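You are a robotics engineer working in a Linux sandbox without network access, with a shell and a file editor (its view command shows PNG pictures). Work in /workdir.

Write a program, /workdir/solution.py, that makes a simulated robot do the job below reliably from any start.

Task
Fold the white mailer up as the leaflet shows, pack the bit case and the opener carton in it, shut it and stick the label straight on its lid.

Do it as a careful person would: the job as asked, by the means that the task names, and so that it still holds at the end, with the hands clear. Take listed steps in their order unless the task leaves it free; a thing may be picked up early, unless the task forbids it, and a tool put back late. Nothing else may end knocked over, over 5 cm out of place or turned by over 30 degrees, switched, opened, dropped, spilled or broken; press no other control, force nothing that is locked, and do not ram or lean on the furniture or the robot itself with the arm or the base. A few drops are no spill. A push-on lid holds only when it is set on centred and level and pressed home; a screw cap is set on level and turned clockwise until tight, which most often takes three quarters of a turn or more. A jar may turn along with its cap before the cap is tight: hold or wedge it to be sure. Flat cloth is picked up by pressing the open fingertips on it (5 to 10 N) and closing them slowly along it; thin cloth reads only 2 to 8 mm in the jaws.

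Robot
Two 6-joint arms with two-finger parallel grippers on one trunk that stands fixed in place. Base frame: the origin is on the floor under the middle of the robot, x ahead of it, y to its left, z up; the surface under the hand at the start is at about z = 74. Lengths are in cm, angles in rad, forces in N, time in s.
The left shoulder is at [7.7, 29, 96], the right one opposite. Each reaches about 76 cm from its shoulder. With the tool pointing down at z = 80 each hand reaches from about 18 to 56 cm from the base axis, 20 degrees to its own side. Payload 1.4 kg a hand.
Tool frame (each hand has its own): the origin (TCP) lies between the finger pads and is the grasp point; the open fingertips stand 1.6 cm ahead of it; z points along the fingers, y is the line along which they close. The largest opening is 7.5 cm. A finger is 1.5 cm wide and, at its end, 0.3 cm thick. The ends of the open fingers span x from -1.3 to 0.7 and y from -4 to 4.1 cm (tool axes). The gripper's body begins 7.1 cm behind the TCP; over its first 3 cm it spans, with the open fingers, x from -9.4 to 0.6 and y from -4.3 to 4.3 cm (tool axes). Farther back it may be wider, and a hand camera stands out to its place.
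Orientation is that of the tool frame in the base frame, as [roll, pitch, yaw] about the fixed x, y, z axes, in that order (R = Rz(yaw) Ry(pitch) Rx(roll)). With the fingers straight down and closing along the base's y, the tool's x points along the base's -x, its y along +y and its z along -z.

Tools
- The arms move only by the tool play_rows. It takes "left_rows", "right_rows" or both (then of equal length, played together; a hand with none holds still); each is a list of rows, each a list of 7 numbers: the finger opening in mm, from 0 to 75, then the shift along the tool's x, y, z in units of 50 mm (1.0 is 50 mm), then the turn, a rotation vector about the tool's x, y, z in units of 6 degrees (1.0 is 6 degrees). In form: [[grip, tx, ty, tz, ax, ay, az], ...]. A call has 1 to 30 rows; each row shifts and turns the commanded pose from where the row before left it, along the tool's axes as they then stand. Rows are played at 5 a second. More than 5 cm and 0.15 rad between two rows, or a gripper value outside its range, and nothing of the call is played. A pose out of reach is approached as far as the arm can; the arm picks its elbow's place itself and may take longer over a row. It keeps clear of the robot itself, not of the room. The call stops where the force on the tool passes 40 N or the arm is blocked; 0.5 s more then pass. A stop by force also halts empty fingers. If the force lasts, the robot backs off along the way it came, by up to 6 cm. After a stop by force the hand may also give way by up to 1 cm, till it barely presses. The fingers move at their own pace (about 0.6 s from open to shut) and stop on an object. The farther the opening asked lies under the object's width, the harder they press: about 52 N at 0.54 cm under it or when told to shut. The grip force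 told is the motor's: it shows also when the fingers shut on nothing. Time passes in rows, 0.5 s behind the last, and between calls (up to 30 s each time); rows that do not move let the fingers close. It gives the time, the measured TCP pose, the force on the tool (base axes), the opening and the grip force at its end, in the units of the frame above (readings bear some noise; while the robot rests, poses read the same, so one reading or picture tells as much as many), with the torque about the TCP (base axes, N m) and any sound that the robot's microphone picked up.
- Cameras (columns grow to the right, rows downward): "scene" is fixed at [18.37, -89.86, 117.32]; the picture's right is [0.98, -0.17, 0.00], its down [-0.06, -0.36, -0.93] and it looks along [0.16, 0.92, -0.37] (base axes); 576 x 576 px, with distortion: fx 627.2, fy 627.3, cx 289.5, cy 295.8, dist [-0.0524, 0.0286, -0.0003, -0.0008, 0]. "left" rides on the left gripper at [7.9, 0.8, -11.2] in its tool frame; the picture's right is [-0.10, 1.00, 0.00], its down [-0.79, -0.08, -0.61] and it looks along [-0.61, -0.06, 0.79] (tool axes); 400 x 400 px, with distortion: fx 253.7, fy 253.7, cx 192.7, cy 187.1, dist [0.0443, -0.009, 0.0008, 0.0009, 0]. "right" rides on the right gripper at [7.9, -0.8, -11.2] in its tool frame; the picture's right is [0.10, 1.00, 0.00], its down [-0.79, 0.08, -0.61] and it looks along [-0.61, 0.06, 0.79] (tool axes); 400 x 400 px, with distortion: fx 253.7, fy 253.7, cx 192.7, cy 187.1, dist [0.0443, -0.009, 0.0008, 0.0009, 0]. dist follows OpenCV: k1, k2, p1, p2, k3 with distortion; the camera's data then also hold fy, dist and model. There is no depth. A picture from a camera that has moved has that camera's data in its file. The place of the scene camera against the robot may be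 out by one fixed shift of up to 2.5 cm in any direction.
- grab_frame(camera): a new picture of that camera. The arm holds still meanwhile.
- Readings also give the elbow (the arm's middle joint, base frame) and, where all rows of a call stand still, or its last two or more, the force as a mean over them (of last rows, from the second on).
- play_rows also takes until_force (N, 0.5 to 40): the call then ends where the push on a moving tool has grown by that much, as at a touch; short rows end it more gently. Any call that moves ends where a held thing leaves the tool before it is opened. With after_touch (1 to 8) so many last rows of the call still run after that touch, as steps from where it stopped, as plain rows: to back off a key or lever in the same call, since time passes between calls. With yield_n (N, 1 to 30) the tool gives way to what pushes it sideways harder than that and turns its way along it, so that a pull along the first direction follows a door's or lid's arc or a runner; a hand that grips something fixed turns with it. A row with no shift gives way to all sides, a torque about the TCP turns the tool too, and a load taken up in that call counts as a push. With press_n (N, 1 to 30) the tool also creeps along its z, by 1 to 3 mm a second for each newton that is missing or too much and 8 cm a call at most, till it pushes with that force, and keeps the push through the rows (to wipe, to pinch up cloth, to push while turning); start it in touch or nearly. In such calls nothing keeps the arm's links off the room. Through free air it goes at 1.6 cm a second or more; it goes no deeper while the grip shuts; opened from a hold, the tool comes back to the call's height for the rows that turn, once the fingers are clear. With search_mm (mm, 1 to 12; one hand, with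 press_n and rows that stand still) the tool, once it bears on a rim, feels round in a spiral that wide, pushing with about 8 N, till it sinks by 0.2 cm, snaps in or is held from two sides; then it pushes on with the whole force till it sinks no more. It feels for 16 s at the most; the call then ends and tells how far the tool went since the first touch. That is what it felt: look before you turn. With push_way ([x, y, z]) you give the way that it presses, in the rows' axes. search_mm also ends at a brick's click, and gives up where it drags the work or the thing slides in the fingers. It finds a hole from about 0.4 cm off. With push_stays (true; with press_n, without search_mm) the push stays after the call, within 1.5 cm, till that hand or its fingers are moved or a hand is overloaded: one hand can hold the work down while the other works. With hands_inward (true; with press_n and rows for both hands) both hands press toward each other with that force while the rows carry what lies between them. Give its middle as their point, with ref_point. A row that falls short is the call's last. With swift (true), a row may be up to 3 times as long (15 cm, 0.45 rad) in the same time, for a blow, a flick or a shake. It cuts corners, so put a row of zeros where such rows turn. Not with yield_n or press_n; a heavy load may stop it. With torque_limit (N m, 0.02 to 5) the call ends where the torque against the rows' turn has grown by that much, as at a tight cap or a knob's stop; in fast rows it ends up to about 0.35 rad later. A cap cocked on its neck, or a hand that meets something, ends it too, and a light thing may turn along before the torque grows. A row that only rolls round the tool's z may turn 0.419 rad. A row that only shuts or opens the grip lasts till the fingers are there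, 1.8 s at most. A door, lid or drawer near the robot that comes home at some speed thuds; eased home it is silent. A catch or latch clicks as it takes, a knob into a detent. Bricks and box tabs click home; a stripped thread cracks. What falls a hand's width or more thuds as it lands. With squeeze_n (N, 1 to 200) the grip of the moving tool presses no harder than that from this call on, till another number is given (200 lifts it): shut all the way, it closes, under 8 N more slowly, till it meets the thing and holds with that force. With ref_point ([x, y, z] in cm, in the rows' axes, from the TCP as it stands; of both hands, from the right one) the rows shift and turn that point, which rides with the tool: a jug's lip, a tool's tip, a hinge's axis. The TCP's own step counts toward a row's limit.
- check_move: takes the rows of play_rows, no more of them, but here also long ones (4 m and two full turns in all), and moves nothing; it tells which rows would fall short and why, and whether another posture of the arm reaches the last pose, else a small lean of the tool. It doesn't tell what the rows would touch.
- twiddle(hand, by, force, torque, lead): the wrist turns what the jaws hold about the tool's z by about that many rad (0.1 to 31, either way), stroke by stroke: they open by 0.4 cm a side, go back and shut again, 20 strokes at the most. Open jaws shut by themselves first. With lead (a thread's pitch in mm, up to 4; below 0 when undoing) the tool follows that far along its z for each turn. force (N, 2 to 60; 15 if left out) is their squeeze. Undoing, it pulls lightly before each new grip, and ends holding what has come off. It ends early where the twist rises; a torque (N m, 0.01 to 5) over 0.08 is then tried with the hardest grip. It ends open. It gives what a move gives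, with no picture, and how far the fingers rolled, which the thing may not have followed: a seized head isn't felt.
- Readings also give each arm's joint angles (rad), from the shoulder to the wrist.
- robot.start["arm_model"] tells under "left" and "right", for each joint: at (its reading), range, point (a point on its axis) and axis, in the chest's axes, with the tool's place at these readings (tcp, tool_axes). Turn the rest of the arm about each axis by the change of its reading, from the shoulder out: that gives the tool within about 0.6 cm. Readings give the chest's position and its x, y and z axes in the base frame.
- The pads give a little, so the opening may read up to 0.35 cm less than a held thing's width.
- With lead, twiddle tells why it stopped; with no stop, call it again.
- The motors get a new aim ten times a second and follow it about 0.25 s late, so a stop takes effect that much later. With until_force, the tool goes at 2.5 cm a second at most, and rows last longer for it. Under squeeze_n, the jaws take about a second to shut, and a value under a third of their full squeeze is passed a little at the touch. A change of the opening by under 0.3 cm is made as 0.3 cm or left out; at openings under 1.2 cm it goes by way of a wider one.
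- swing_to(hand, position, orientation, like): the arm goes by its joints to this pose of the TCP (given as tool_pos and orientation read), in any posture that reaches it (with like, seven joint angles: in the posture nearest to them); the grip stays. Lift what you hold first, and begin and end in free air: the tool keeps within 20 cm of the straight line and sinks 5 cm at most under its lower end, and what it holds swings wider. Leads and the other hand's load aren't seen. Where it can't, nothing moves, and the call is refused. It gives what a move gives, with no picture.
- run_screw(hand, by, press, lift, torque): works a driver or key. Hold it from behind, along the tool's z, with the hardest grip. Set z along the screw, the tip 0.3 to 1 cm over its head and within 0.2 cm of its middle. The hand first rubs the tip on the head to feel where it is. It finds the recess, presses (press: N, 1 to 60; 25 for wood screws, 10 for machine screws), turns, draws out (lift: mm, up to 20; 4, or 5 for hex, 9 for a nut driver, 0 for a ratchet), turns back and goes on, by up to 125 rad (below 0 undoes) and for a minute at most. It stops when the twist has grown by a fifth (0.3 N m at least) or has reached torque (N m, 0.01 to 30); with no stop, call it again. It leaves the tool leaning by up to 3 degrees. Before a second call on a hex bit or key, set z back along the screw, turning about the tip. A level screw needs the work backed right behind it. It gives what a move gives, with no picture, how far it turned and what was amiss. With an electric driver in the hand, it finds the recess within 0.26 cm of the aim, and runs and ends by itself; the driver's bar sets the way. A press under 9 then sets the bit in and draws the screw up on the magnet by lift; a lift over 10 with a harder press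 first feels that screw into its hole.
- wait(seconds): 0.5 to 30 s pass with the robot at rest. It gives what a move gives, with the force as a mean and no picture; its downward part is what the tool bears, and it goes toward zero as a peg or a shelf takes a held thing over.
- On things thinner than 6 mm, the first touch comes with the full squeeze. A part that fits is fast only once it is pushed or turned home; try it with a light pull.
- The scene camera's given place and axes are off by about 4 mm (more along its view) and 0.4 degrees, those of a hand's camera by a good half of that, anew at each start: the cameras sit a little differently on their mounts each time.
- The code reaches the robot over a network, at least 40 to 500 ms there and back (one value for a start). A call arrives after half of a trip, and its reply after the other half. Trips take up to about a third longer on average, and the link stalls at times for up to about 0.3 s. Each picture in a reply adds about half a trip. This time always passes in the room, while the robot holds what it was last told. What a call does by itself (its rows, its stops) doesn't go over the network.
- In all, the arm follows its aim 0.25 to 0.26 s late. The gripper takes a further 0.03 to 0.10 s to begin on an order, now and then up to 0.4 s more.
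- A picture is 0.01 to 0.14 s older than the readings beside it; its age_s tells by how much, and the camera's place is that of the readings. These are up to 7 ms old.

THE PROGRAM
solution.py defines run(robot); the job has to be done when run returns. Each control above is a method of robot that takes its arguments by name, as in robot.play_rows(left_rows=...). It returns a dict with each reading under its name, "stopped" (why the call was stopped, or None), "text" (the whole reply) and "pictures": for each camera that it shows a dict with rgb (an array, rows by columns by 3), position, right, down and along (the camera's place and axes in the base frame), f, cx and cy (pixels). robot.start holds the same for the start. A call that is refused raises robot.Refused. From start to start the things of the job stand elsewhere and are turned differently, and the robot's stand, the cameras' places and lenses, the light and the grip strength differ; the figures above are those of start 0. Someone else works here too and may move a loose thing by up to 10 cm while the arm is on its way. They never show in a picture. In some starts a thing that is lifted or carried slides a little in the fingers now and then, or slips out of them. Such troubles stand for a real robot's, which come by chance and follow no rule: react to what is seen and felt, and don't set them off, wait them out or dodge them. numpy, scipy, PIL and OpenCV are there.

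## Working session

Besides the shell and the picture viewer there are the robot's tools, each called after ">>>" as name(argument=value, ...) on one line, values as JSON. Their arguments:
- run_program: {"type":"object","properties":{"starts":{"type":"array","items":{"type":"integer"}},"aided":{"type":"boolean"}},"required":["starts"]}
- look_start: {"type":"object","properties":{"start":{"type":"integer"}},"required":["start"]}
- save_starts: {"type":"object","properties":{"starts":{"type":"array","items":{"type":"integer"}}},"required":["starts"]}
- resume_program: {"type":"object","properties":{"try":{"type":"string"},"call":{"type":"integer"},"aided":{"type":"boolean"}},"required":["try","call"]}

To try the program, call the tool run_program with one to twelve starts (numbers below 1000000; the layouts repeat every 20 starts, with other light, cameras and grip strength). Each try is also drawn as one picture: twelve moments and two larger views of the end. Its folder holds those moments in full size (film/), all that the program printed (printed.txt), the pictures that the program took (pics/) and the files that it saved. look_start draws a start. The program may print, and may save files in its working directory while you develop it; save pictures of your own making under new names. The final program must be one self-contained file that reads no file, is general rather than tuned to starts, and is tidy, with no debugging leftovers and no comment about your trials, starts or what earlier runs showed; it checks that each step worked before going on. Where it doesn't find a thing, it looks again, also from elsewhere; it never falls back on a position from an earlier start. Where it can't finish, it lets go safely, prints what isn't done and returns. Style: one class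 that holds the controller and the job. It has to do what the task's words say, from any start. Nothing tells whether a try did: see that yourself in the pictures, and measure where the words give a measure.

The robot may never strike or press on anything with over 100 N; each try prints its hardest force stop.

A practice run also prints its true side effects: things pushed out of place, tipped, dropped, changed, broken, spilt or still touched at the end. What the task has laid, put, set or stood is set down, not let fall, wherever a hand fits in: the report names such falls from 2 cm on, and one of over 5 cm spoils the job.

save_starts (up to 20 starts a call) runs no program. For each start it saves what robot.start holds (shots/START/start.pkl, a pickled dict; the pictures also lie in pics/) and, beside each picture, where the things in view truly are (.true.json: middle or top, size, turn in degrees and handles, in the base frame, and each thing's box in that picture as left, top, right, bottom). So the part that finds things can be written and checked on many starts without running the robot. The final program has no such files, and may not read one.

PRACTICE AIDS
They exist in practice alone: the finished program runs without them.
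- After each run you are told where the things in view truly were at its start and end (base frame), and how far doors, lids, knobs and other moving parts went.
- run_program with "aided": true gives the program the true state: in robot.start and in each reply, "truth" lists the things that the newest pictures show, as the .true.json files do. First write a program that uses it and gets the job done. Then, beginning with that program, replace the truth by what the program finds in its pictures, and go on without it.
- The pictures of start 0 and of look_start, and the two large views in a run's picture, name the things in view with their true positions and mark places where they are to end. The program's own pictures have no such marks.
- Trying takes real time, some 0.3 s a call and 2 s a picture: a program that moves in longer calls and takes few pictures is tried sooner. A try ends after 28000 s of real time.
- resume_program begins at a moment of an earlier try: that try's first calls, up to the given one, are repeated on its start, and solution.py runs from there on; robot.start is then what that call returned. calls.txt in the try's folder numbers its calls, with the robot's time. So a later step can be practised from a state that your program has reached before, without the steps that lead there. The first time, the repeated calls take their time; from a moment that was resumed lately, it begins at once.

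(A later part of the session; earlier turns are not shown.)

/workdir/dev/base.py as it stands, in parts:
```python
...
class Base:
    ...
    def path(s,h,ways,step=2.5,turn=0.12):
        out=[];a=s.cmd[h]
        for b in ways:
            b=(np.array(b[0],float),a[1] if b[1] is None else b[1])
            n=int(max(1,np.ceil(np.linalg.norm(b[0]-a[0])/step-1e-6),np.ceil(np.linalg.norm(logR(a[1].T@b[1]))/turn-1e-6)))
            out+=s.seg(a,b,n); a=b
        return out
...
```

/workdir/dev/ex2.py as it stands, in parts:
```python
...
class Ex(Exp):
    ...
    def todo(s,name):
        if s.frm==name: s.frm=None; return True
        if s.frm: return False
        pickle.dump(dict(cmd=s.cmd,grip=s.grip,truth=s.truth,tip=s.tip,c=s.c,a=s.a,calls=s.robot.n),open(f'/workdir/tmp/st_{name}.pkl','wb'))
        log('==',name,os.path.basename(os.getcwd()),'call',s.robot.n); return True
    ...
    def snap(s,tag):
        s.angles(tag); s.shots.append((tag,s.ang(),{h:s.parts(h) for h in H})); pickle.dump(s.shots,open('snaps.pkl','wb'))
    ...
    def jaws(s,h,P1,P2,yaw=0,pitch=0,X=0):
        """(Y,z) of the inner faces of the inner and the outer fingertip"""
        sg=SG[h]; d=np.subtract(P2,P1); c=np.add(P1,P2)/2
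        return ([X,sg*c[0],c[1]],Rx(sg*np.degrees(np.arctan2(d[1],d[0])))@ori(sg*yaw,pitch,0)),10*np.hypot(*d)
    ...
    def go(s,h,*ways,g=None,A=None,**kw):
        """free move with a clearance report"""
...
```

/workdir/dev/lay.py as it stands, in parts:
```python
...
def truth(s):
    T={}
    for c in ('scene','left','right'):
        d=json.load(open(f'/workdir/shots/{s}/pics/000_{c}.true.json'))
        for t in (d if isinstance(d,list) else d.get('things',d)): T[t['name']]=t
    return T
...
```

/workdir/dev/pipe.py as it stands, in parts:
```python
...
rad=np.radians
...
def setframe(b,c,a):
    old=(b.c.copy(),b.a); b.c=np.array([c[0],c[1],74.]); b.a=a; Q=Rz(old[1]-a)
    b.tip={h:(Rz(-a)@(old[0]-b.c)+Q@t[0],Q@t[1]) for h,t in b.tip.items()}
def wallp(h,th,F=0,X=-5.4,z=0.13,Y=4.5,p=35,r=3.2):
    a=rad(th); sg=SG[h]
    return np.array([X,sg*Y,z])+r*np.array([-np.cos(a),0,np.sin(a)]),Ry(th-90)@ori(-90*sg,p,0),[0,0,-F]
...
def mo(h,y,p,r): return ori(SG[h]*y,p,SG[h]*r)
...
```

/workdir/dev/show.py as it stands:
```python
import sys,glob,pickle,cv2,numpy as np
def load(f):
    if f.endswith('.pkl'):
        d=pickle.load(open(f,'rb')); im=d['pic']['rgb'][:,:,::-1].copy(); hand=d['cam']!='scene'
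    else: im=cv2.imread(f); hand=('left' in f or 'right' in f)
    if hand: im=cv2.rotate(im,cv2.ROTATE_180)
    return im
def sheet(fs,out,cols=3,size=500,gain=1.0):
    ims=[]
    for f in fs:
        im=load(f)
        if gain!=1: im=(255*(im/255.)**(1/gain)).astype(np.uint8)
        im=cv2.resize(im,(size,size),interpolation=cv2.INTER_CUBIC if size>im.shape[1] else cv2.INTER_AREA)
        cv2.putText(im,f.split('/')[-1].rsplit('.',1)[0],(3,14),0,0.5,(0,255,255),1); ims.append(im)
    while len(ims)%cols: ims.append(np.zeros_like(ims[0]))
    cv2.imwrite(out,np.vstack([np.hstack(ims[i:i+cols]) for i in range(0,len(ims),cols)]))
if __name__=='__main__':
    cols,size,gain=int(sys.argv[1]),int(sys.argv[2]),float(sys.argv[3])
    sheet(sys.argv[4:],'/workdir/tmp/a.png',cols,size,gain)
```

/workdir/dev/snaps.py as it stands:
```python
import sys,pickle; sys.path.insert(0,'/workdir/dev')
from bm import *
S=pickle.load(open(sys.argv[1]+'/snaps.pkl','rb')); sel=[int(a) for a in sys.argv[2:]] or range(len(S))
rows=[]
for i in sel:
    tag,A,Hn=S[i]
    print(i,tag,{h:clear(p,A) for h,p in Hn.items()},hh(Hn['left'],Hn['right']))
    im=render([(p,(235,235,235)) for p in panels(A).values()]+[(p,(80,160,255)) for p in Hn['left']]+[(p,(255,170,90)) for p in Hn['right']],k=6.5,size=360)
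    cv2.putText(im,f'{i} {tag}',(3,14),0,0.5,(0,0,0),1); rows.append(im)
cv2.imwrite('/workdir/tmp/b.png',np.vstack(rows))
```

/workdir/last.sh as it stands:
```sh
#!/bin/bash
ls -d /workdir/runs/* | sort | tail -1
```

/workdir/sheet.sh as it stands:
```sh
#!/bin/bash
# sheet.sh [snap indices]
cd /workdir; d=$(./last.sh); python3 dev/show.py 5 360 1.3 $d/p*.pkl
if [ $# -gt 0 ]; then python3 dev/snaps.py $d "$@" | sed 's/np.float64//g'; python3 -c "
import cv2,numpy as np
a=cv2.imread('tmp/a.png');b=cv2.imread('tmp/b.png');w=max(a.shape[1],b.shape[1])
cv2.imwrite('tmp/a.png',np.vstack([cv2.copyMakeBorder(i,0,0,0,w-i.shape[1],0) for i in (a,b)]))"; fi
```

>>> resume_program(try="043_start11", call=39, aided=true)

```text
start 11: the program ran to its end; ended at 115 s after 9 calls; force stops 0; side effects: swap box front is still touched; picture: runs/044_start11/film.png
truly, at the start (base frame, cm): white mailer middle [37.8, 2.7, 74.1], turned -87.0 degrees; bit case middle [37.4, 34.9, 74.9], turned -164.0 degrees; white mailer inside top [38.2, 2.7, 74.3], turned -87.0 degrees; opener carton middle [54.1, 35.6, 74.9], turned -175.0 degrees; label middle [50.2, -30.5, 81.5], turned -74.0 degrees; white mailer left inner wall middle [36.9, 22.1, 74.1], turned to 0.0 degrees (shut 90.0, open 0.0); white mailer left wall top middle [37.0, 18.6, 74.1], turned to 0.0 degrees (shut 90.0, open 0.0); white mailer left outer wall middle [37.2, 15.1, 74.1], turned to -0.0 degrees (shut 90.0, open 0.0); white mailer left front ear middle [28.8, 13.6, 74.1], turned to -0.0 degrees (shut 90.0, open 0.0); white mailer left back ear middle [45.6, 14.4, 74.1], turned to 0.0 degrees (shut 90.0, open 0.0); white mailer left lid wing middle [54.2, 14.0, 74.1], turned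 to 0.0 degrees (shut 90.0, open 0.0); white mailer front wall middle [29.3, 2.3, 74.1], turned to 0.0 degrees (shut 90.0, open 0.0); white mailer back wall middle [46.3, 3.1, 74.1], turned to -0.0 degrees (shut 90.0, open 0.0); label feeder middle [54.3, -29.3, 77.7], turned -74.0 degrees; white mailer right inner wall middle [38.7, -16.7, 74.1], turned to 0.0 degrees (shut 90.0, open 0.0); white mailer lid middle [54.7, 3.5, 74.1], turned to -0.0 degrees (shut 90.0, open 0.0)
truly, at the end (base frame, cm): white mailer middle [37.3, 2.1, 74.1], turned -90.0 degrees; bit case middle [37.0, 35.6, 74.9], turned -159.0 degrees; white mailer inside top [37.7, 2.1, 74.3], turned -90.0 degrees; opener carton middle [54.1, 35.6, 74.9], turned -175.0 degrees; label middle [50.2, -30.5, 81.5], turned -74.0 degrees; white mailer front wall middle [32.0, 2.1, 77.3], turned to 91.1 degrees (shut 90.0, open 0.0); white mailer right front ear middle [31.9, -9.3, 77.2], turned to 0.1 degrees (shut 90.0, open 0.0); white mailer left front ear middle [34.2, 12.0, 77.1], turned to 67.8 degrees (shut 90.0, open 0.0); white mailer left wall top middle [37.4, 18.0, 74.2], turned to -0.3 degrees (shut 90.0, open 0.0); white mailer left inner wall middle [37.4, 21.5, 74.2], turned to -0.2 degrees (shut 90.0, open 0.0); white mailer right outer wall middle [37.3, -10.4, 74.2], turned to 0.7 degrees (shut 90.0, open 0.0); white mailer left outer wall middle [37.4, 14.6, 74.2], turned to 0.3 degrees (shut 90.0, open 0.0); white mailer left back ear middle [41.5, 12.0, 77.6], turned to 64.7 degrees (shut 90.0, open 0.0); white mailer right wall top middle [37.3, -13.9, 74.2], turned to 0.0 degrees (shut 90.0, open 0.0); white mailer back wall middle [43.6, 2.0, 77.2], turned to 73.6 degrees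 (shut 90.0, open 0.0); white mailer right back ear middle [43.5, -9.3, 77.0], turned to 0.0 degrees (shut 90.0, open 0.0)
truly, parts that move: white mailer left inner wall turns from 90 (shut) to 0 (open) degrees: 0 at the start, -0.2 to 0 on the way, -0.2 at the end; white mailer left wall top turns from 90 (shut) to 0 (open) degrees: 0 at the start, -0.4 to 0 on the way, -0.3 at the end; white mailer left outer wall turns from 90 (shut) to 0 (open) degrees: -0 at the start, -0.1 to 0.3 on the way, 0.3 at the end; white mailer left front ear turns from 90 (shut) to 0 (open) degrees: -0 at the start, -0 to 120.1 on the way, 67.8 at the end; white mailer left back ear turns from 90 (shut) to 0 (open) degrees: 0 at the start, -8.3 to 115.4 on the way, 64.7 at the end; white mailer left lid wing turns from 90 (shut) to 0 (open) degrees: 0 at the start, 0 to 16.2 on the way, 16.2 at the end; white mailer front wall turns from 90 (shut) to 0 (open) degrees: 0 at the start, -0.5 to 102.3 on the way, 91.1 at the end; white mailer back wall turns from 90 (shut) to 0 (open) degrees: -0 at the start, -0 to 76.4 on the way, 73.6 at the end
```

```bash
cd /workdir; cut -c1-250 $(./last.sh)/log.txt
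```

```text
   near {'Lbear': (-0.4, 'mid', array([ 8., 12.,  3.]))}
[91.9] left tip [ 9.23 12.61  2.41] err [ 0.89  0.6  -0.17] [ 2. -2.  2.] F [1. 5. 3.] 0.0
[95.7] left tip [2.23 7.16 3.87] err [-0.53 -0.1   0.05] [-0.  1. -1.] F [-0.  0. -3.] 0.0
    bear front=91 back=76 Lbear=115 Lwing=16 | box [ 0.  -0.1  0.1] 0 0
[102.1] left tip [ 2.99 15.32  6.66] err [-0.42 -0.23 -0.09] [-0.  1. -0.] F [-1. -1. -4.] 0.0
      rel front=91 back=74 Lbear=65 Lwing=16 | box [ 0.  -0.1  0.1] 0 0
[106.2] left tip [-7.54 11.81  3.81] err [-0.4  -0.19  0.28] [-1. -0. -1.] F [-0.  0.  3.] 0.0
[108.6] left tip [-2.35  7.69  3.69] err [0.04 0.43 0.16] [0. 0. 0.] F [ 2.  1. -1.] 0.0
    fear front=91 back=74 Lfear=119 Lbear=65 Lwing=16 | box [0.  0.  0.1] 0 0
[115.0] left tip [-2.98 15.7   7.37] err [ 0.05  0.15 -0.16] [0. 0. 0.] F [-1. -0. -3.] 0.0
      rel front=91 back=74 Lfear=68 Lbear=65 Lwing=16? | box [0.  0.  0.1] 0 0
== scoop 044_start11 call 48
```

```bash
cd /workdir; cat >> dev/pipe.py <<'E'
OTH={L:R,R:L}
def flapp(b,h,y,z,pitch=0,roll=-25,g=0,X=-1.5):
    o=mo(h,0,pitch,roll); return b.fin([X,SG[h]*y,z],o,-SG[h],g)+[0,SG[h]*0.3,0],o
def stepScoop(b,h,lean=68):
    k=OTH[h]; F=lambda *a,**kw:flapp(b,h,*a,**kw)
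    b.mv(k,wallp(k,80,6),wallp(k,62,0),wallp(k,62,0,z=3.6)); b.snap('lifted')
    b.go(h,F(24,9,0,-30),F(25,3,0,-50),F(24,1.0,0,-50),g=0)
    b.mv(h,F(20.3,0.9,0,-50),step=1); b.snap('under')
    b.mv(k,wallp(k,64,0),wallp(k,lean,15),step=1); b.snap('down')
    b.mv(h,F(19.8,1.8,0,-48),F(19,3,0,-42),F(17.8,4.8,5,-36),F(15.8,6.8,12,-30),step=1.2); b.snap('a')
    b.mv(h,F(13,8.7,18),step=1.2); b.snap('b')
def stepHalf(b,h):
    F=lambda *a:flapp(b,h,*a,g=65)
    b.mv(h,F(12,9,18,-20),g=65,step=1.2)
    b.mv(h,F(10,9.7,22,-15),F(7.5,9.7,25,-20),step=1.2); b.snap('c')
    b.mv(h,F(5.3,8.6,25,-22),F(4.0,7.0,25,-22),step=1.2); b.snap('d')
    for P1,P2 in (((4.0,5.8),(9.8,4.3)),((4.6,4.4),(9.7,3.7))):
        w,g=b.jaws(h,P1,P2,pitch=25,X=-1.5); b.mv(h,w,g=g,step=0.5); b.snap('r')
E
cat > solution.py <<'E'
import sys; sys.path.insert(0,'/workdir/dev')
from pipe import *
def run(robot):
    b=Ex(robot,11,'scoop'); b.quiet=('Lwing',)
    if b.todo('scoop'): stepScoop(b,L); stepHalf(b,L); b.pic('scene'); b.pic(R); b.pic(L)
    b.todo('roll')
E
```

```text
(no output)
```

>>> resume_program(try="044_start11", call=48, aided=true)

```text
start 11: the program ran to its end; ended at 139 s after 14 calls; force stops 0; side effects: swap box front is still touched; swap box left inner is still touched; picture: runs/045_start11/film.png
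truly, at the start (base frame, cm): white mailer middle [37.8, 2.7, 74.1], turned -87.0 degrees; bit case middle [37.4, 34.9, 74.9], turned -164.0 degrees; white mailer inside top [38.2, 2.7, 74.3], turned -87.0 degrees; opener carton middle [54.1, 35.6, 74.9], turned -175.0 degrees; label middle [50.2, -30.5, 81.5], turned -74.0 degrees; white mailer left inner wall middle [36.9, 22.1, 74.1], turned to 0.0 degrees (shut 90.0, open 0.0); white mailer left wall top middle [37.0, 18.6, 74.1], turned to 0.0 degrees (shut 90.0, open 0.0); white mailer left outer wall middle [37.2, 15.1, 74.1], turned to -0.0 degrees (shut 90.0, open 0.0); white mailer left front ear middle [28.8, 13.6, 74.1], turned to -0.0 degrees (shut 90.0, open 0.0); white mailer left back ear middle [45.6, 14.4, 74.1], turned to 0.0 degrees (shut 90.0, open 0.0); white mailer left lid wing middle [54.2, 14.0, 74.1], turned to 0.0 degrees (shut 90.0, open 0.0); white mailer front wall middle [29.3, 2.3, 74.1], turned to 0.0 degrees (shut 90.0, open 0.0); white mailer back wall middle [46.3, 3.1, 74.1], turned to -0.0 degrees (shut 90.0, open 0.0); label feeder middle [54.3, -29.3, 77.7], turned -74.0 degrees; white mailer right inner wall middle [38.7, -16.7, 74.1], turned to 0.0 degrees (shut 90.0, open 0.0); white mailer lid middle [54.7, 3.5, 74.1], turned to -0.0 degrees (shut 90.0, open 0.0)
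truly, at the end (base frame, cm): white mailer middle [37.6, 1.6, 74.1], turned -91.0 degrees; bit case middle [37.0, 35.6, 74.9], turned -159.0 degrees; white mailer inside top [38.0, 1.6, 74.3], turned -91.0 degrees; opener carton middle [54.1, 35.6, 74.9], turned -175.0 degrees; label middle [50.2, -30.5, 81.5], turned -74.0 degrees; white mailer left wall top middle [37.7, 9.9, 80.6], turned to 59.5 degrees (shut 90.0, open 0.0); white mailer left inner wall middle [37.7, 6.8, 79.4], turned to 49.2 degrees (shut 90.0, open 0.0); white mailer left front ear middle [33.2, 9.8, 77.8], turned to 110.0 degrees (shut 90.0, open 0.0); white mailer left outer wall middle [37.8, 10.6, 77.3], turned to 96.3 degrees (shut 90.0, open 0.0); white mailer front wall middle [31.0, 1.7, 77.0], turned to 66.6 degrees (shut 90.0, open 0.0); white mailer right front ear middle [30.9, -9.7, 76.9], turned to 0.1 degrees (shut 90.0, open 0.0); white mailer left back ear middle [42.3, 9.7, 77.8], turned to 110.2 degrees (shut 90.0, open 0.0); white mailer right outer wall middle [37.4, -10.9, 74.2], turned to 0.5 degrees (shut 90.0, open 0.0); white mailer back wall middle [44.3, 1.5, 77.1], turned to 66.7 degrees (shut 90.0, open 0.0); white mailer left lid wing middle [47.1, 11.9, 85.0], turned to 16.2 degrees (shut 90.0, open 0.0); white mailer right wall top middle [37.4, -14.4, 74.2], turned to 0.0 degrees (shut 90.0, open 0.0)
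truly, parts that move: white mailer left inner wall turns from 90 (shut) to 0 (open) degrees: 0 at the start, -0.2 to 49.2 on the way, 49.2 at the end; white mailer left wall top turns from 90 (shut) to 0 (open) degrees: 0 at the start, -0.3 to 62.6 on the way, 59.5 at the end; white mailer left outer wall turns from 90 (shut) to 0 (open) degrees: -0 at the start, -0 to 98.5 on the way, 96.3 at the end; white mailer left front ear turns from 90 (shut) to 0 (open) degrees: -0 at the start, -0 to 120.1 on the way, 110 at the end; white mailer left back ear turns from 90 (shut) to 0 (open) degrees: 0 at the start, -8.3 to 115.4 on the way, 110.2 at the end; white mailer left lid wing turns from 90 (shut) to 0 (open) degrees: 0 at the start, 0 to 16.2 on the way, 16.2 at the end; white mailer front wall turns from 90 (shut) to 0 (open) degrees: 0 at the start, 0 to 91.2 on the way, 66.6 at the end; white mailer back wall turns from 90 (shut) to 0 (open) degrees: -0 at the start, -0 to 76.4 on the way, 66.7 at the end
```

```bash
cd /workdir; cut -c1-250 $(./last.sh)/log.txt
```

```text
[118.0] right tip [-7.04 -4.48  6.43] err [-0.13  0.02  0.  ] [0. 0. 0.] F [ 0. -0.  0.] 0.23
    lifted front=45 back=73 Lfear=68 Lbear=65 | box [-0.2 -0.1  1.9] -1 17
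[122.6] left tip [-1.48 24.47  1.31] err [0.02 0.17 0.31] [-0. -0. -1.] F [-0.  0.  2.] 0.0
[124.1] left tip [-1.24 20.65  0.5 ] err [ 0.26  0.05 -0.4 ] [ 1. -1. -0.] F [ 3.  4. -4.] 0.0
    under front=48 back=73 Lfear=68 Lbear=65 Louter=2 | box [-0.1 -0.7  1.8] -1 15
[126.3] right tip [-6.65 -5.12  2.92] err [-0.05 -0.62 -0.18] [-1. -0. -0.] F [-10. -11.  25.] 0.23
    down front=67 back=73 Lfear=68 Lbear=65 Louter=4 Ltop=4 Linner=4 | box [ 0.3 -0.6  0.2] -1 0
[128.6] left tip [-1.04 16.25  6.85] err [0.46 0.15 0.05] [ 0. -1.  0.] F [ 4.  3. -0.] 0.0
    a front=67 back=73 Lfear=68 Lbear=65 Louter=25 Ltop=30 Linner=15 | box [ 0.3 -0.5  0.2] -1 0
[130.0] left tip [-1.47 13.49  8.65] err [ 0.03  0.19 -0.05] [ 0. -0.  0.] F [ 4.  1. -0.] 0.0
    b front=67 back=69 Lfear=68 Lbear=69 Louter=49 Ltop=24 Linner=10 | box [ 0.3 -0.5  0.2] -1 0
[131.1] left tip [-1.16 15.3   8.15] err [-0.01 -0.05  0.21] [-0. -0.  0.] F [-1.  1. -0.] 6.51
[132.8] left tip [-1.08 11.16  8.76] err [-0.05  0.3   0.06] [1. 0. 0.] F [1. 1. 2.] 6.51
    c front=67 back=67 Lfear=87 Lbear=87 Louter=84 Ltop=21 Linner=8 | box [ 0.3 -0.5  0.1] -1 0
[134.6] left tip [-1.    7.47  6.  ] err [-0.01  0.16  0.11] [-0. -0. -0.] F [-1.  4.  4.] 6.51
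    d front=67 back=67 Lfear=114 Lbear=114 Louter=98 Ltop=56 Linner=17 | box [ 0.3 -0.5  0.1] -1 0
[135.9] left tip [-1.19  6.63  5.35] err [ 0.31 -0.27  0.3 ] [-1. -1.  0.] F [-3.  3.  3.] 6.0
    r front=67 back=67 Lfear=114 Lbear=114 Louter=98 Ltop=63 Linner=28 | box [ 0.3 -0.5  0.1] -1 0
[137.5] left tip [-1.04  6.29  4.49] err [ 0.46 -0.86  0.44] [-2. -1. -0.] F [-3.  4.  6.] 5.11
    r front=67 back=67 Lfear=110 Lbear=110 Louter=96 Ltop=60 Linner=49 | box [ 0.3 -0.5  0.1] -1 0
== roll 045_start11 call 62
```

```bash
cd /workdir; cat > solution.py <<'E'
import sys; sys.path.insert(0,'/workdir/dev')
from pipe import *
def run(robot):
    b=Ex(robot,11,'roll'); b.quiet=('Lwing',); b.lenient=True; b.todo('roll'); h=L
    setframe(b,b.truth['white mailer']['centre'],-1)
    def J(P1,P2):
        w,g=b.jaws(h,P1,P2,pitch=25,X=-1.5); b.mv(h,w,g=g,step=0.5); b.snap('r')
    J((5.2,3.8),(10.2,3.4)); J((6.0,3.2),(10.2,3.0))
    b.mv(R,wallp(R,80,12),wallp(R,92,12),step=0.7); b.snap('front up'); b.pic(R)
    J((6.8,2.8),(10,2.7)); J((7.5,2.5),(9.8,2.5)); J((8.1,2.4),(9.6,2.4)); b.pic(R)
    b.d(L,[0,0,0],g=0); b.snap('shut'); log([l for l in b.r['text'].split('\n') if not l.startswith(('left','right','chest'))]); b.pic(R); b.pic(L)
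    b.d(L,[0,0,0],g=35); b.snap('open'); b.d(L,[0,0,8]);  b.snap('up'); b.pic(L); b.pic(R); b.pic('scene')
E
```

```text
(no output)
```

>>> resume_program(try="045_start11", call=62, aided=true)

```text
start 11: the program ran to its end; ended at 153 s after 16 calls; force stops 0; side effects: swap box front is still touched; picture: runs/046_start11/film.png
truly, at the start (base frame, cm): white mailer middle [37.8, 2.7, 74.1], turned -87.0 degrees; bit case middle [37.4, 34.9, 74.9], turned -164.0 degrees; white mailer inside top [38.2, 2.7, 74.3], turned -87.0 degrees; opener carton middle [54.1, 35.6, 74.9], turned -175.0 degrees; label middle [50.2, -30.5, 81.5], turned -74.0 degrees; white mailer left inner wall middle [36.9, 22.1, 74.1], turned to 0.0 degrees (shut 90.0, open 0.0); white mailer left wall top middle [37.0, 18.6, 74.1], turned to 0.0 degrees (shut 90.0, open 0.0); white mailer left outer wall middle [37.2, 15.1, 74.1], turned to -0.0 degrees (shut 90.0, open 0.0); white mailer left front ear middle [28.8, 13.6, 74.1], turned to -0.0 degrees (shut 90.0, open 0.0); white mailer left back ear middle [45.6, 14.4, 74.1], turned to 0.0 degrees (shut 90.0, open 0.0); white mailer left lid wing middle [54.2, 14.0, 74.1], turned to 0.0 degrees (shut 90.0, open 0.0); white mailer front wall middle [29.3, 2.3, 74.1], turned to 0.0 degrees (shut 90.0, open 0.0); white mailer back wall middle [46.3, 3.1, 74.1], turned to -0.0 degrees (shut 90.0, open 0.0); label feeder middle [54.3, -29.3, 77.7], turned -74.0 degrees; white mailer right inner wall middle [38.7, -16.7, 74.1], turned to 0.0 degrees (shut 90.0, open 0.0); white mailer lid middle [54.7, 3.5, 74.1], turned to -0.0 degrees (shut 90.0, open 0.0)
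truly, at the end (base frame, cm): white mailer middle [38.5, 1.9, 74.1], turned -90.0 degrees; bit case middle [37.0, 35.6, 74.9], turned -159.0 degrees; white mailer inside top [38.9, 1.9, 74.3], turned -90.0 degrees; opener carton middle [54.1, 35.6, 74.9], turned -175.0 degrees; label middle [50.2, -30.5, 81.5], turned -74.0 degrees; white mailer front wall middle [33.0, 1.8, 77.3], turned to 89.1 degrees (shut 90.0, open 0.0); white mailer left inner wall middle [38.4, 12.5, 81.4], turned to 64.6 degrees (shut 90.0, open 0.0); white mailer right front ear middle [33.1, -9.5, 77.2], turned to 0.1 degrees (shut 90.0, open 0.0); white mailer left wall top middle [38.4, 15.1, 79.5], turned to 31.3 degrees (shut 90.0, open 0.0); white mailer left front ear middle [35.4, 11.0, 77.2], turned to 85.9 degrees (shut 90.0, open 0.0); white mailer right outer wall middle [38.5, -10.6, 74.2], turned to 0.4 degrees (shut 90.0, open 0.0); white mailer left outer wall middle [38.4, 13.1, 76.6], turned to 51.8 degrees (shut 90.0, open 0.0); white mailer left back ear middle [43.0, 11.7, 77.8], turned to 69.8 degrees (shut 90.0, open 0.0); white mailer left lid wing middle [47.8, 12.3, 85.0], turned to 16.2 degrees (shut 90.0, open 0.0); white mailer right wall top middle [38.5, -14.1, 74.2], turned to 0.0 degrees (shut 90.0, open 0.0); white mailer back wall middle [45.1, 1.9, 77.1], turned to 66.7 degrees (shut 90.0, open 0.0)
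truly, parts that move: white mailer left inner wall turns from 90 (shut) to 0 (open) degrees: 0 at the start, -0.2 to 115.9 on the way, 64.6 at the end; white mailer left wall top turns from 90 (shut) to 0 (open) degrees: 0 at the start, -0.3 to 62.6 on the way, 31.3 at the end; white mailer left outer wall turns from 90 (shut) to 0 (open) degrees: -0 at the start, -0 to 98.5 on the way, 51.8 at the end; white mailer left front ear turns from 90 (shut) to 0 (open) degrees: -0 at the start, -0 to 113.9 on the way, 85.9 at the end; white mailer left back ear turns from 90 (shut) to 0 (open) degrees: 0 at the start, 0 to 114 on the way, 69.8 at the end; white mailer left lid wing turns from 90 (shut) to 0 (open) degrees: 0 at the start, 0 to 16.2 on the way, 16.2 at the end; white mailer front wall turns from 90 (shut) to 0 (open) degrees: 0 at the start, 0 to 91.1 on the way, 89.1 at the end; white mailer back wall turns from 90 (shut) to 0 (open) degrees: -0 at the start, -0 to 73.6 on the way, 66.7 at the end
```

```bash
cd /workdir; cut -c1-250 $(./last.sh)/log.txt; ./sheet.sh
```

```text
[139.6] left tip [-1.07  6.56  4.05] err [ 0.43 -1.14  0.45] [-3. -0.  0.] F [-3.  1.  6.] 5.13
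    r front=67 back=67 Lfear=110 Lbear=110 Louter=97 Ltop=50 Linner=62 | box [0.  0.  0.1] 0 0
[141.2] left tip [-1.13  7.62  3.39] err [ 0.37 -0.48  0.29] [-1. -0.  0.] F [0. 1. 3.] 4.26
    r front=66 back=66 Lfear=88 Lbear=88 Louter=88 Ltop=54 Linner=83 | box [0.  0.  0.1] 0 0
[143.3] right tip [-4.56 -4.54  3.25] err [ 0.73 -0.04 -0.08] [ 0. -3.  1.] F [-3. -1. 15.] 0.23
    front up front=89 back=66 Lfear=89 Lbear=88 Louter=88 Ltop=49 Linner=87 | box [0.89 0.32 0.1 ] 1 0
[145.0] left tip [-0.78  8.13  3.22] err [ 0.72 -0.27  0.47] [-1. -1.  1.] F [-3.  2.  6.] 3.04
    r front=89 back=66 Lfear=89 Lbear=89 Louter=89 Ltop=48 Linner=99 | box [0.89 0.32 0.1 ] 1 0
[146.5] left tip [-0.82  8.38  3.16] err [ 0.68 -0.27  0.66] [-1. -1.  1.] F [-4.  4. 12.] 2.48
    r front=89 back=66 Lfear=89 Lbear=89 Louter=89 Ltop=45 Linner=109 | box [0.89 0.32 0.1 ] 1 0
[147.5] left tip [-0.78  8.62  3.1 ] err [ 0.72 -0.23  0.7 ] [-1. -1.  1.] F [-2.  0. 18.] 2.05
    r front=89 back=66 Lfear=90 Lbear=89 Louter=90 Ltop=44 Linner=115 | box [0.89 0.32 0.1 ] 1 0
[148.7] left tip [-0.81  8.63  3.11] err [ 0.69 -0.22  0.71] [-1. -1.  1.] F [-5.  3. 16.] 1.89
    shut front=89 back=66 Lfear=90 Lbear=89 Louter=90 Ltop=45 Linner=116 | box [0.89 0.32 0.1 ] 1 0
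['clock: 148.7']
[150.3] left tip [-0.71  8.22  2.9 ] err [ 0.79 -0.63  0.5 ] [-1. -1.  1.] F [ 0. -0.  5.] 3.5
    open front=89 back=67 Lfear=89 Lbear=89 Louter=89 Ltop=39 Linner=108 | box [0.89 0.32 0.1 ] 1 0
[151.8] left tip [-1.55  8.71 10.36] err [-0.05 -0.14 -0.04] [-0.  0.  0.] F [-0.  0. -2.] 3.5
    up front=89 back=67 Lfear=86 Lbear=70 Louter=52 Ltop=31 Linner=65 | box [0.89 0.32 0.1 ] 1 0
```

View /workdir/tmp/a.png

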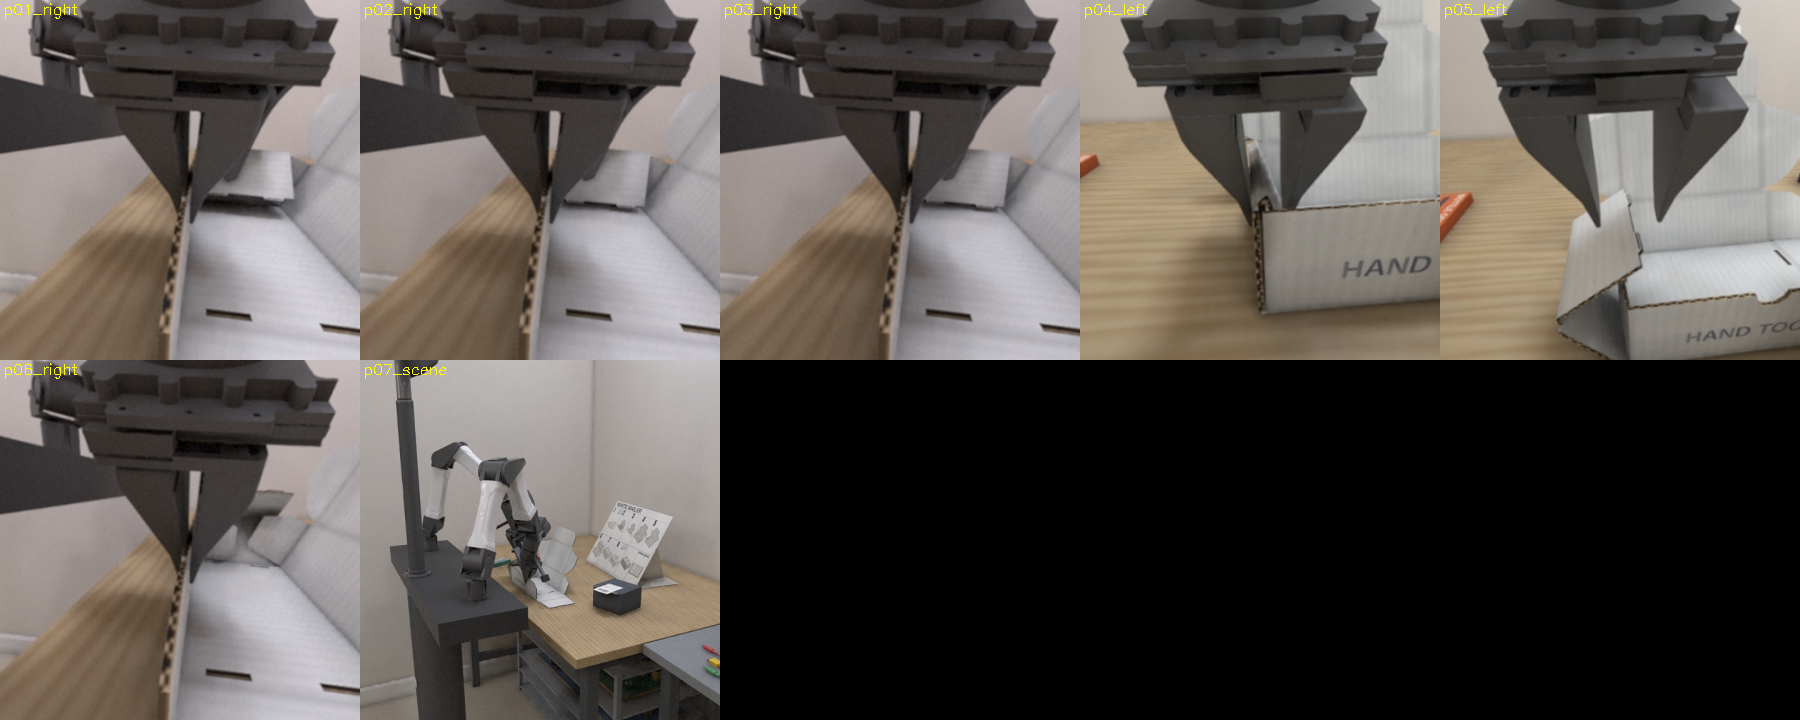

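```bash
cd /workdir; cat >> dev/pipe.py <<'E'
def lidq(b,h,a,r,Y,p,g=45,side=1,F=0):
    sg=SG[h]; o=Ry(90-a)@ori(-90*sg,p,0)
    return b.fin([5.4+r*np.cos(rad(a)),sg*Y,0.13+r*np.sin(rad(a))],o,side*sg,g),o,[0,0,-F]
E
cat > solution.py <<'E'
import sys; sys.path.insert(0,'/workdir/dev')
from pipe import *
def run(robot):
    b=Ex(robot,11,'roll'); b.quiet=('Lwing',); b.lenient=True; b.todo('roll'); h=L
    setframe(b,b.truth['white mailer']['centre'],-1)
    def J(P1,P2):
        w,g=b.jaws(h,P1,P2,pitch=25,X=-1.5); b.mv(h,w,g=g,step=0.5); b.snap('r')
    J((5.2,3.8),(10.2,3.4)); J((6.0,3.2),(10.2,3.0)); J((6.4,3.0),(10.1,2.8))
    b.todo('half')
    b.mv(R,wallp(R,62,0),g=40); b.snap('let go')
    Q=lambda a,Y=6.5,**k:lidq(b,R,a,11,Y,62,**k)
    b.go(R,wallp(R,62,r=8,Y=8),([-4,-17,12],ori(90,55,0)),Q(68,16,side=0),g=45)
    b.mv(R,Q(68,side=0),step=1.5); b.snap('round')
    for a in (80,90,97): b.mv(R,Q(a),step=1); b.snap(f'lid {a}')
    b.mv(R,Q(85,side=0),step=1); b.snap('slack')
    b.mv(R,Q(85,16,side=0),step=1.5); b.snap('out'); b.pic(R)
    b.todo('ratchet')
E
```

```text
(no output)
```

>>> resume_program(try="045_start11", call=62, aided=true)

```text
start 11: the program crashed; ended at 142 s after 4 calls; force stops 0; side effects: swap box front is still touched; swap box left inner is still touched; picture: runs/047_start11/film.png
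truly, at the start (base frame, cm): white mailer middle [37.8, 2.7, 74.1], turned -87.0 degrees; bit case middle [37.4, 34.9, 74.9], turned -164.0 degrees; white mailer inside top [38.2, 2.7, 74.3], turned -87.0 degrees; opener carton middle [54.1, 35.6, 74.9], turned -175.0 degrees; label middle [50.2, -30.5, 81.5], turned -74.0 degrees; white mailer left inner wall middle [36.9, 22.1, 74.1], turned to 0.0 degrees (shut 90.0, open 0.0); white mailer left wall top middle [37.0, 18.6, 74.1], turned to 0.0 degrees (shut 90.0, open 0.0); white mailer left outer wall middle [37.2, 15.1, 74.1], turned to -0.0 degrees (shut 90.0, open 0.0); white mailer left front ear middle [28.8, 13.6, 74.1], turned to -0.0 degrees (shut 90.0, open 0.0); white mailer left back ear middle [45.6, 14.4, 74.1], turned to 0.0 degrees (shut 90.0, open 0.0); white mailer left lid wing middle [54.2, 14.0, 74.1], turned to 0.0 degrees (shut 90.0, open 0.0); white mailer front wall middle [29.3, 2.3, 74.1], turned to 0.0 degrees (shut 90.0, open 0.0); white mailer back wall middle [46.3, 3.1, 74.1], turned to -0.0 degrees (shut 90.0, open 0.0); label feeder middle [54.3, -29.3, 77.7], turned -74.0 degrees; white mailer right inner wall middle [38.7, -16.7, 74.1], turned to 0.0 degrees (shut 90.0, open 0.0); white mailer lid middle [54.7, 3.5, 74.1], turned to -0.0 degrees (shut 90.0, open 0.0)
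truly, at the end (base frame, cm): white mailer middle [37.6, 1.6, 74.1], turned -91.0 degrees; bit case middle [37.0, 35.6, 74.9], turned -159.0 degrees; white mailer inside top [38.0, 1.6, 74.3], turned -91.0 degrees; opener carton middle [54.1, 35.6, 74.9], turned -175.0 degrees; label middle [50.2, -30.5, 81.5], turned -74.0 degrees; white mailer left inner wall middle [37.8, 8.6, 78.5], turned to 90.1 degrees (shut 90.0, open 0.0); white mailer left wall top middle [37.8, 10.9, 80.7], turned to 51.3 degrees (shut 90.0, open 0.0); white mailer left outer wall middle [37.8, 11.0, 77.3], turned to 88.2 degrees (shut 90.0, open 0.0); white mailer left front ear middle [33.4, 10.7, 77.9], turned to 88.6 degrees (shut 90.0, open 0.0); white mailer front wall middle [31.0, 1.7, 77.0], turned to 66.5 degrees (shut 90.0, open 0.0); white mailer right front ear middle [30.9, -9.7, 76.9], turned to 0.1 degrees (shut 90.0, open 0.0); white mailer left back ear middle [42.2, 10.6, 77.9], turned to 88.7 degrees (shut 90.0, open 0.0); white mailer right outer wall middle [37.5, -10.9, 74.2], turned to 0.5 degrees (shut 90.0, open 0.0); white mailer back wall middle [44.3, 1.5, 77.0], turned to 66.1 degrees (shut 90.0, open 0.0); white mailer left lid wing middle [47.3, 11.9, 85.0], turned to 16.2 degrees (shut 90.0, open 0.0); white mailer right wall top middle [37.4, -14.4, 74.2], turned to 0.0 degrees (shut 90.0, open 0.0)
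truly, parts that move: white mailer left inner wall turns from 90 (shut) to 0 (open) degrees: 0 at the start, 0 to 90.4 on the way, 90.1 at the end; white mailer left wall top turns from 90 (shut) to 0 (open) degrees: 0 at the start, 0 to 59.5 on the way, 51.3 at the end; white mailer left outer wall turns from 90 (shut) to 0 (open) degrees: -0 at the start, -0 to 97.1 on the way, 88.2 at the end; white mailer left front ear turns from 90 (shut) to 0 (open) degrees: -0 at the start, -0 to 110 on the way, 88.6 at the end; white mailer left back ear turns from 90 (shut) to 0 (open) degrees: 0 at the start, 0 to 110.2 on the way, 88.7 at the end; white mailer left lid wing turns from 90 (shut) to 0 (open) degrees: 0 at the start, 0 to 16.2 on the way, 16.2 at the end; white mailer front wall turns from 90 (shut) to 0 (open) degrees: 0 at the start, 0 to 66.7 on the way, 66.5 at the end; white mailer back wall turns from 90 (shut) to 0 (open) degrees: -0 at the start, -0 to 66.9 on the way, 66.1 at the end
Traceback (most recent call last):
  File "solution.py", line 10, in run
    b.mv(R,wallp(R,62,0),g=40); b.snap('let go')
    ~~~~^^^^^^^^^^^^^^^^^^^^^^
  File "/workdir/dev/exp.py", line 49, in mv
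    ok=s.play({h:s.mk(h,ways,step)},{h:g},quiet=True,**kw)
  File "/workdir/dev/base.py", line 43, in play
    s.r=s.robot.play_rows(**args,**kw); s.upd(s.r)
        ~~~~~~~~~~~~~~~~~^^^^^^^^^^^^^
  File "/workdir/dev/ex2.py", line 8, in g
    def g(**kw): s.n+=1; return f(**kw)
                                ~^^^^^^
Refused: row 1 steps farther than a row can; nothing moved
```

```bash
cd /workdir; cut -c1-250 $(./last.sh)/log.txt
```

```text
[139.6] left tip [-1.07  6.59  4.05] err [ 0.43 -1.11  0.45] [-3. -0.  0.] F [-3.  1.  5.] 5.13
    r front=67 back=67 Lfear=110 Lbear=110 Louter=97 Ltop=50 Linner=62 | box [0.  0.  0.1] 0 0
[141.2] left tip [-1.14  7.61  3.4 ] err [ 0.36 -0.49  0.3 ] [-1. -0.  0.] F [ 0. -0.  3.] 4.26
    r front=66 back=66 Lfear=88 Lbear=88 Louter=88 Ltop=54 Linner=83 | box [0.  0.  0.1] 0 0
[142.2] left tip [-1.07  7.86  3.24] err [ 0.43 -0.39  0.34] [-1. -1.  1.] F [-0. -1.  4.] 3.52
    r front=66 back=66 Lfear=89 Lbear=89 Louter=88 Ltop=52 Linner=90 | box [0.  0.  0.1] 0 0
== half 047_start11 call 65
```

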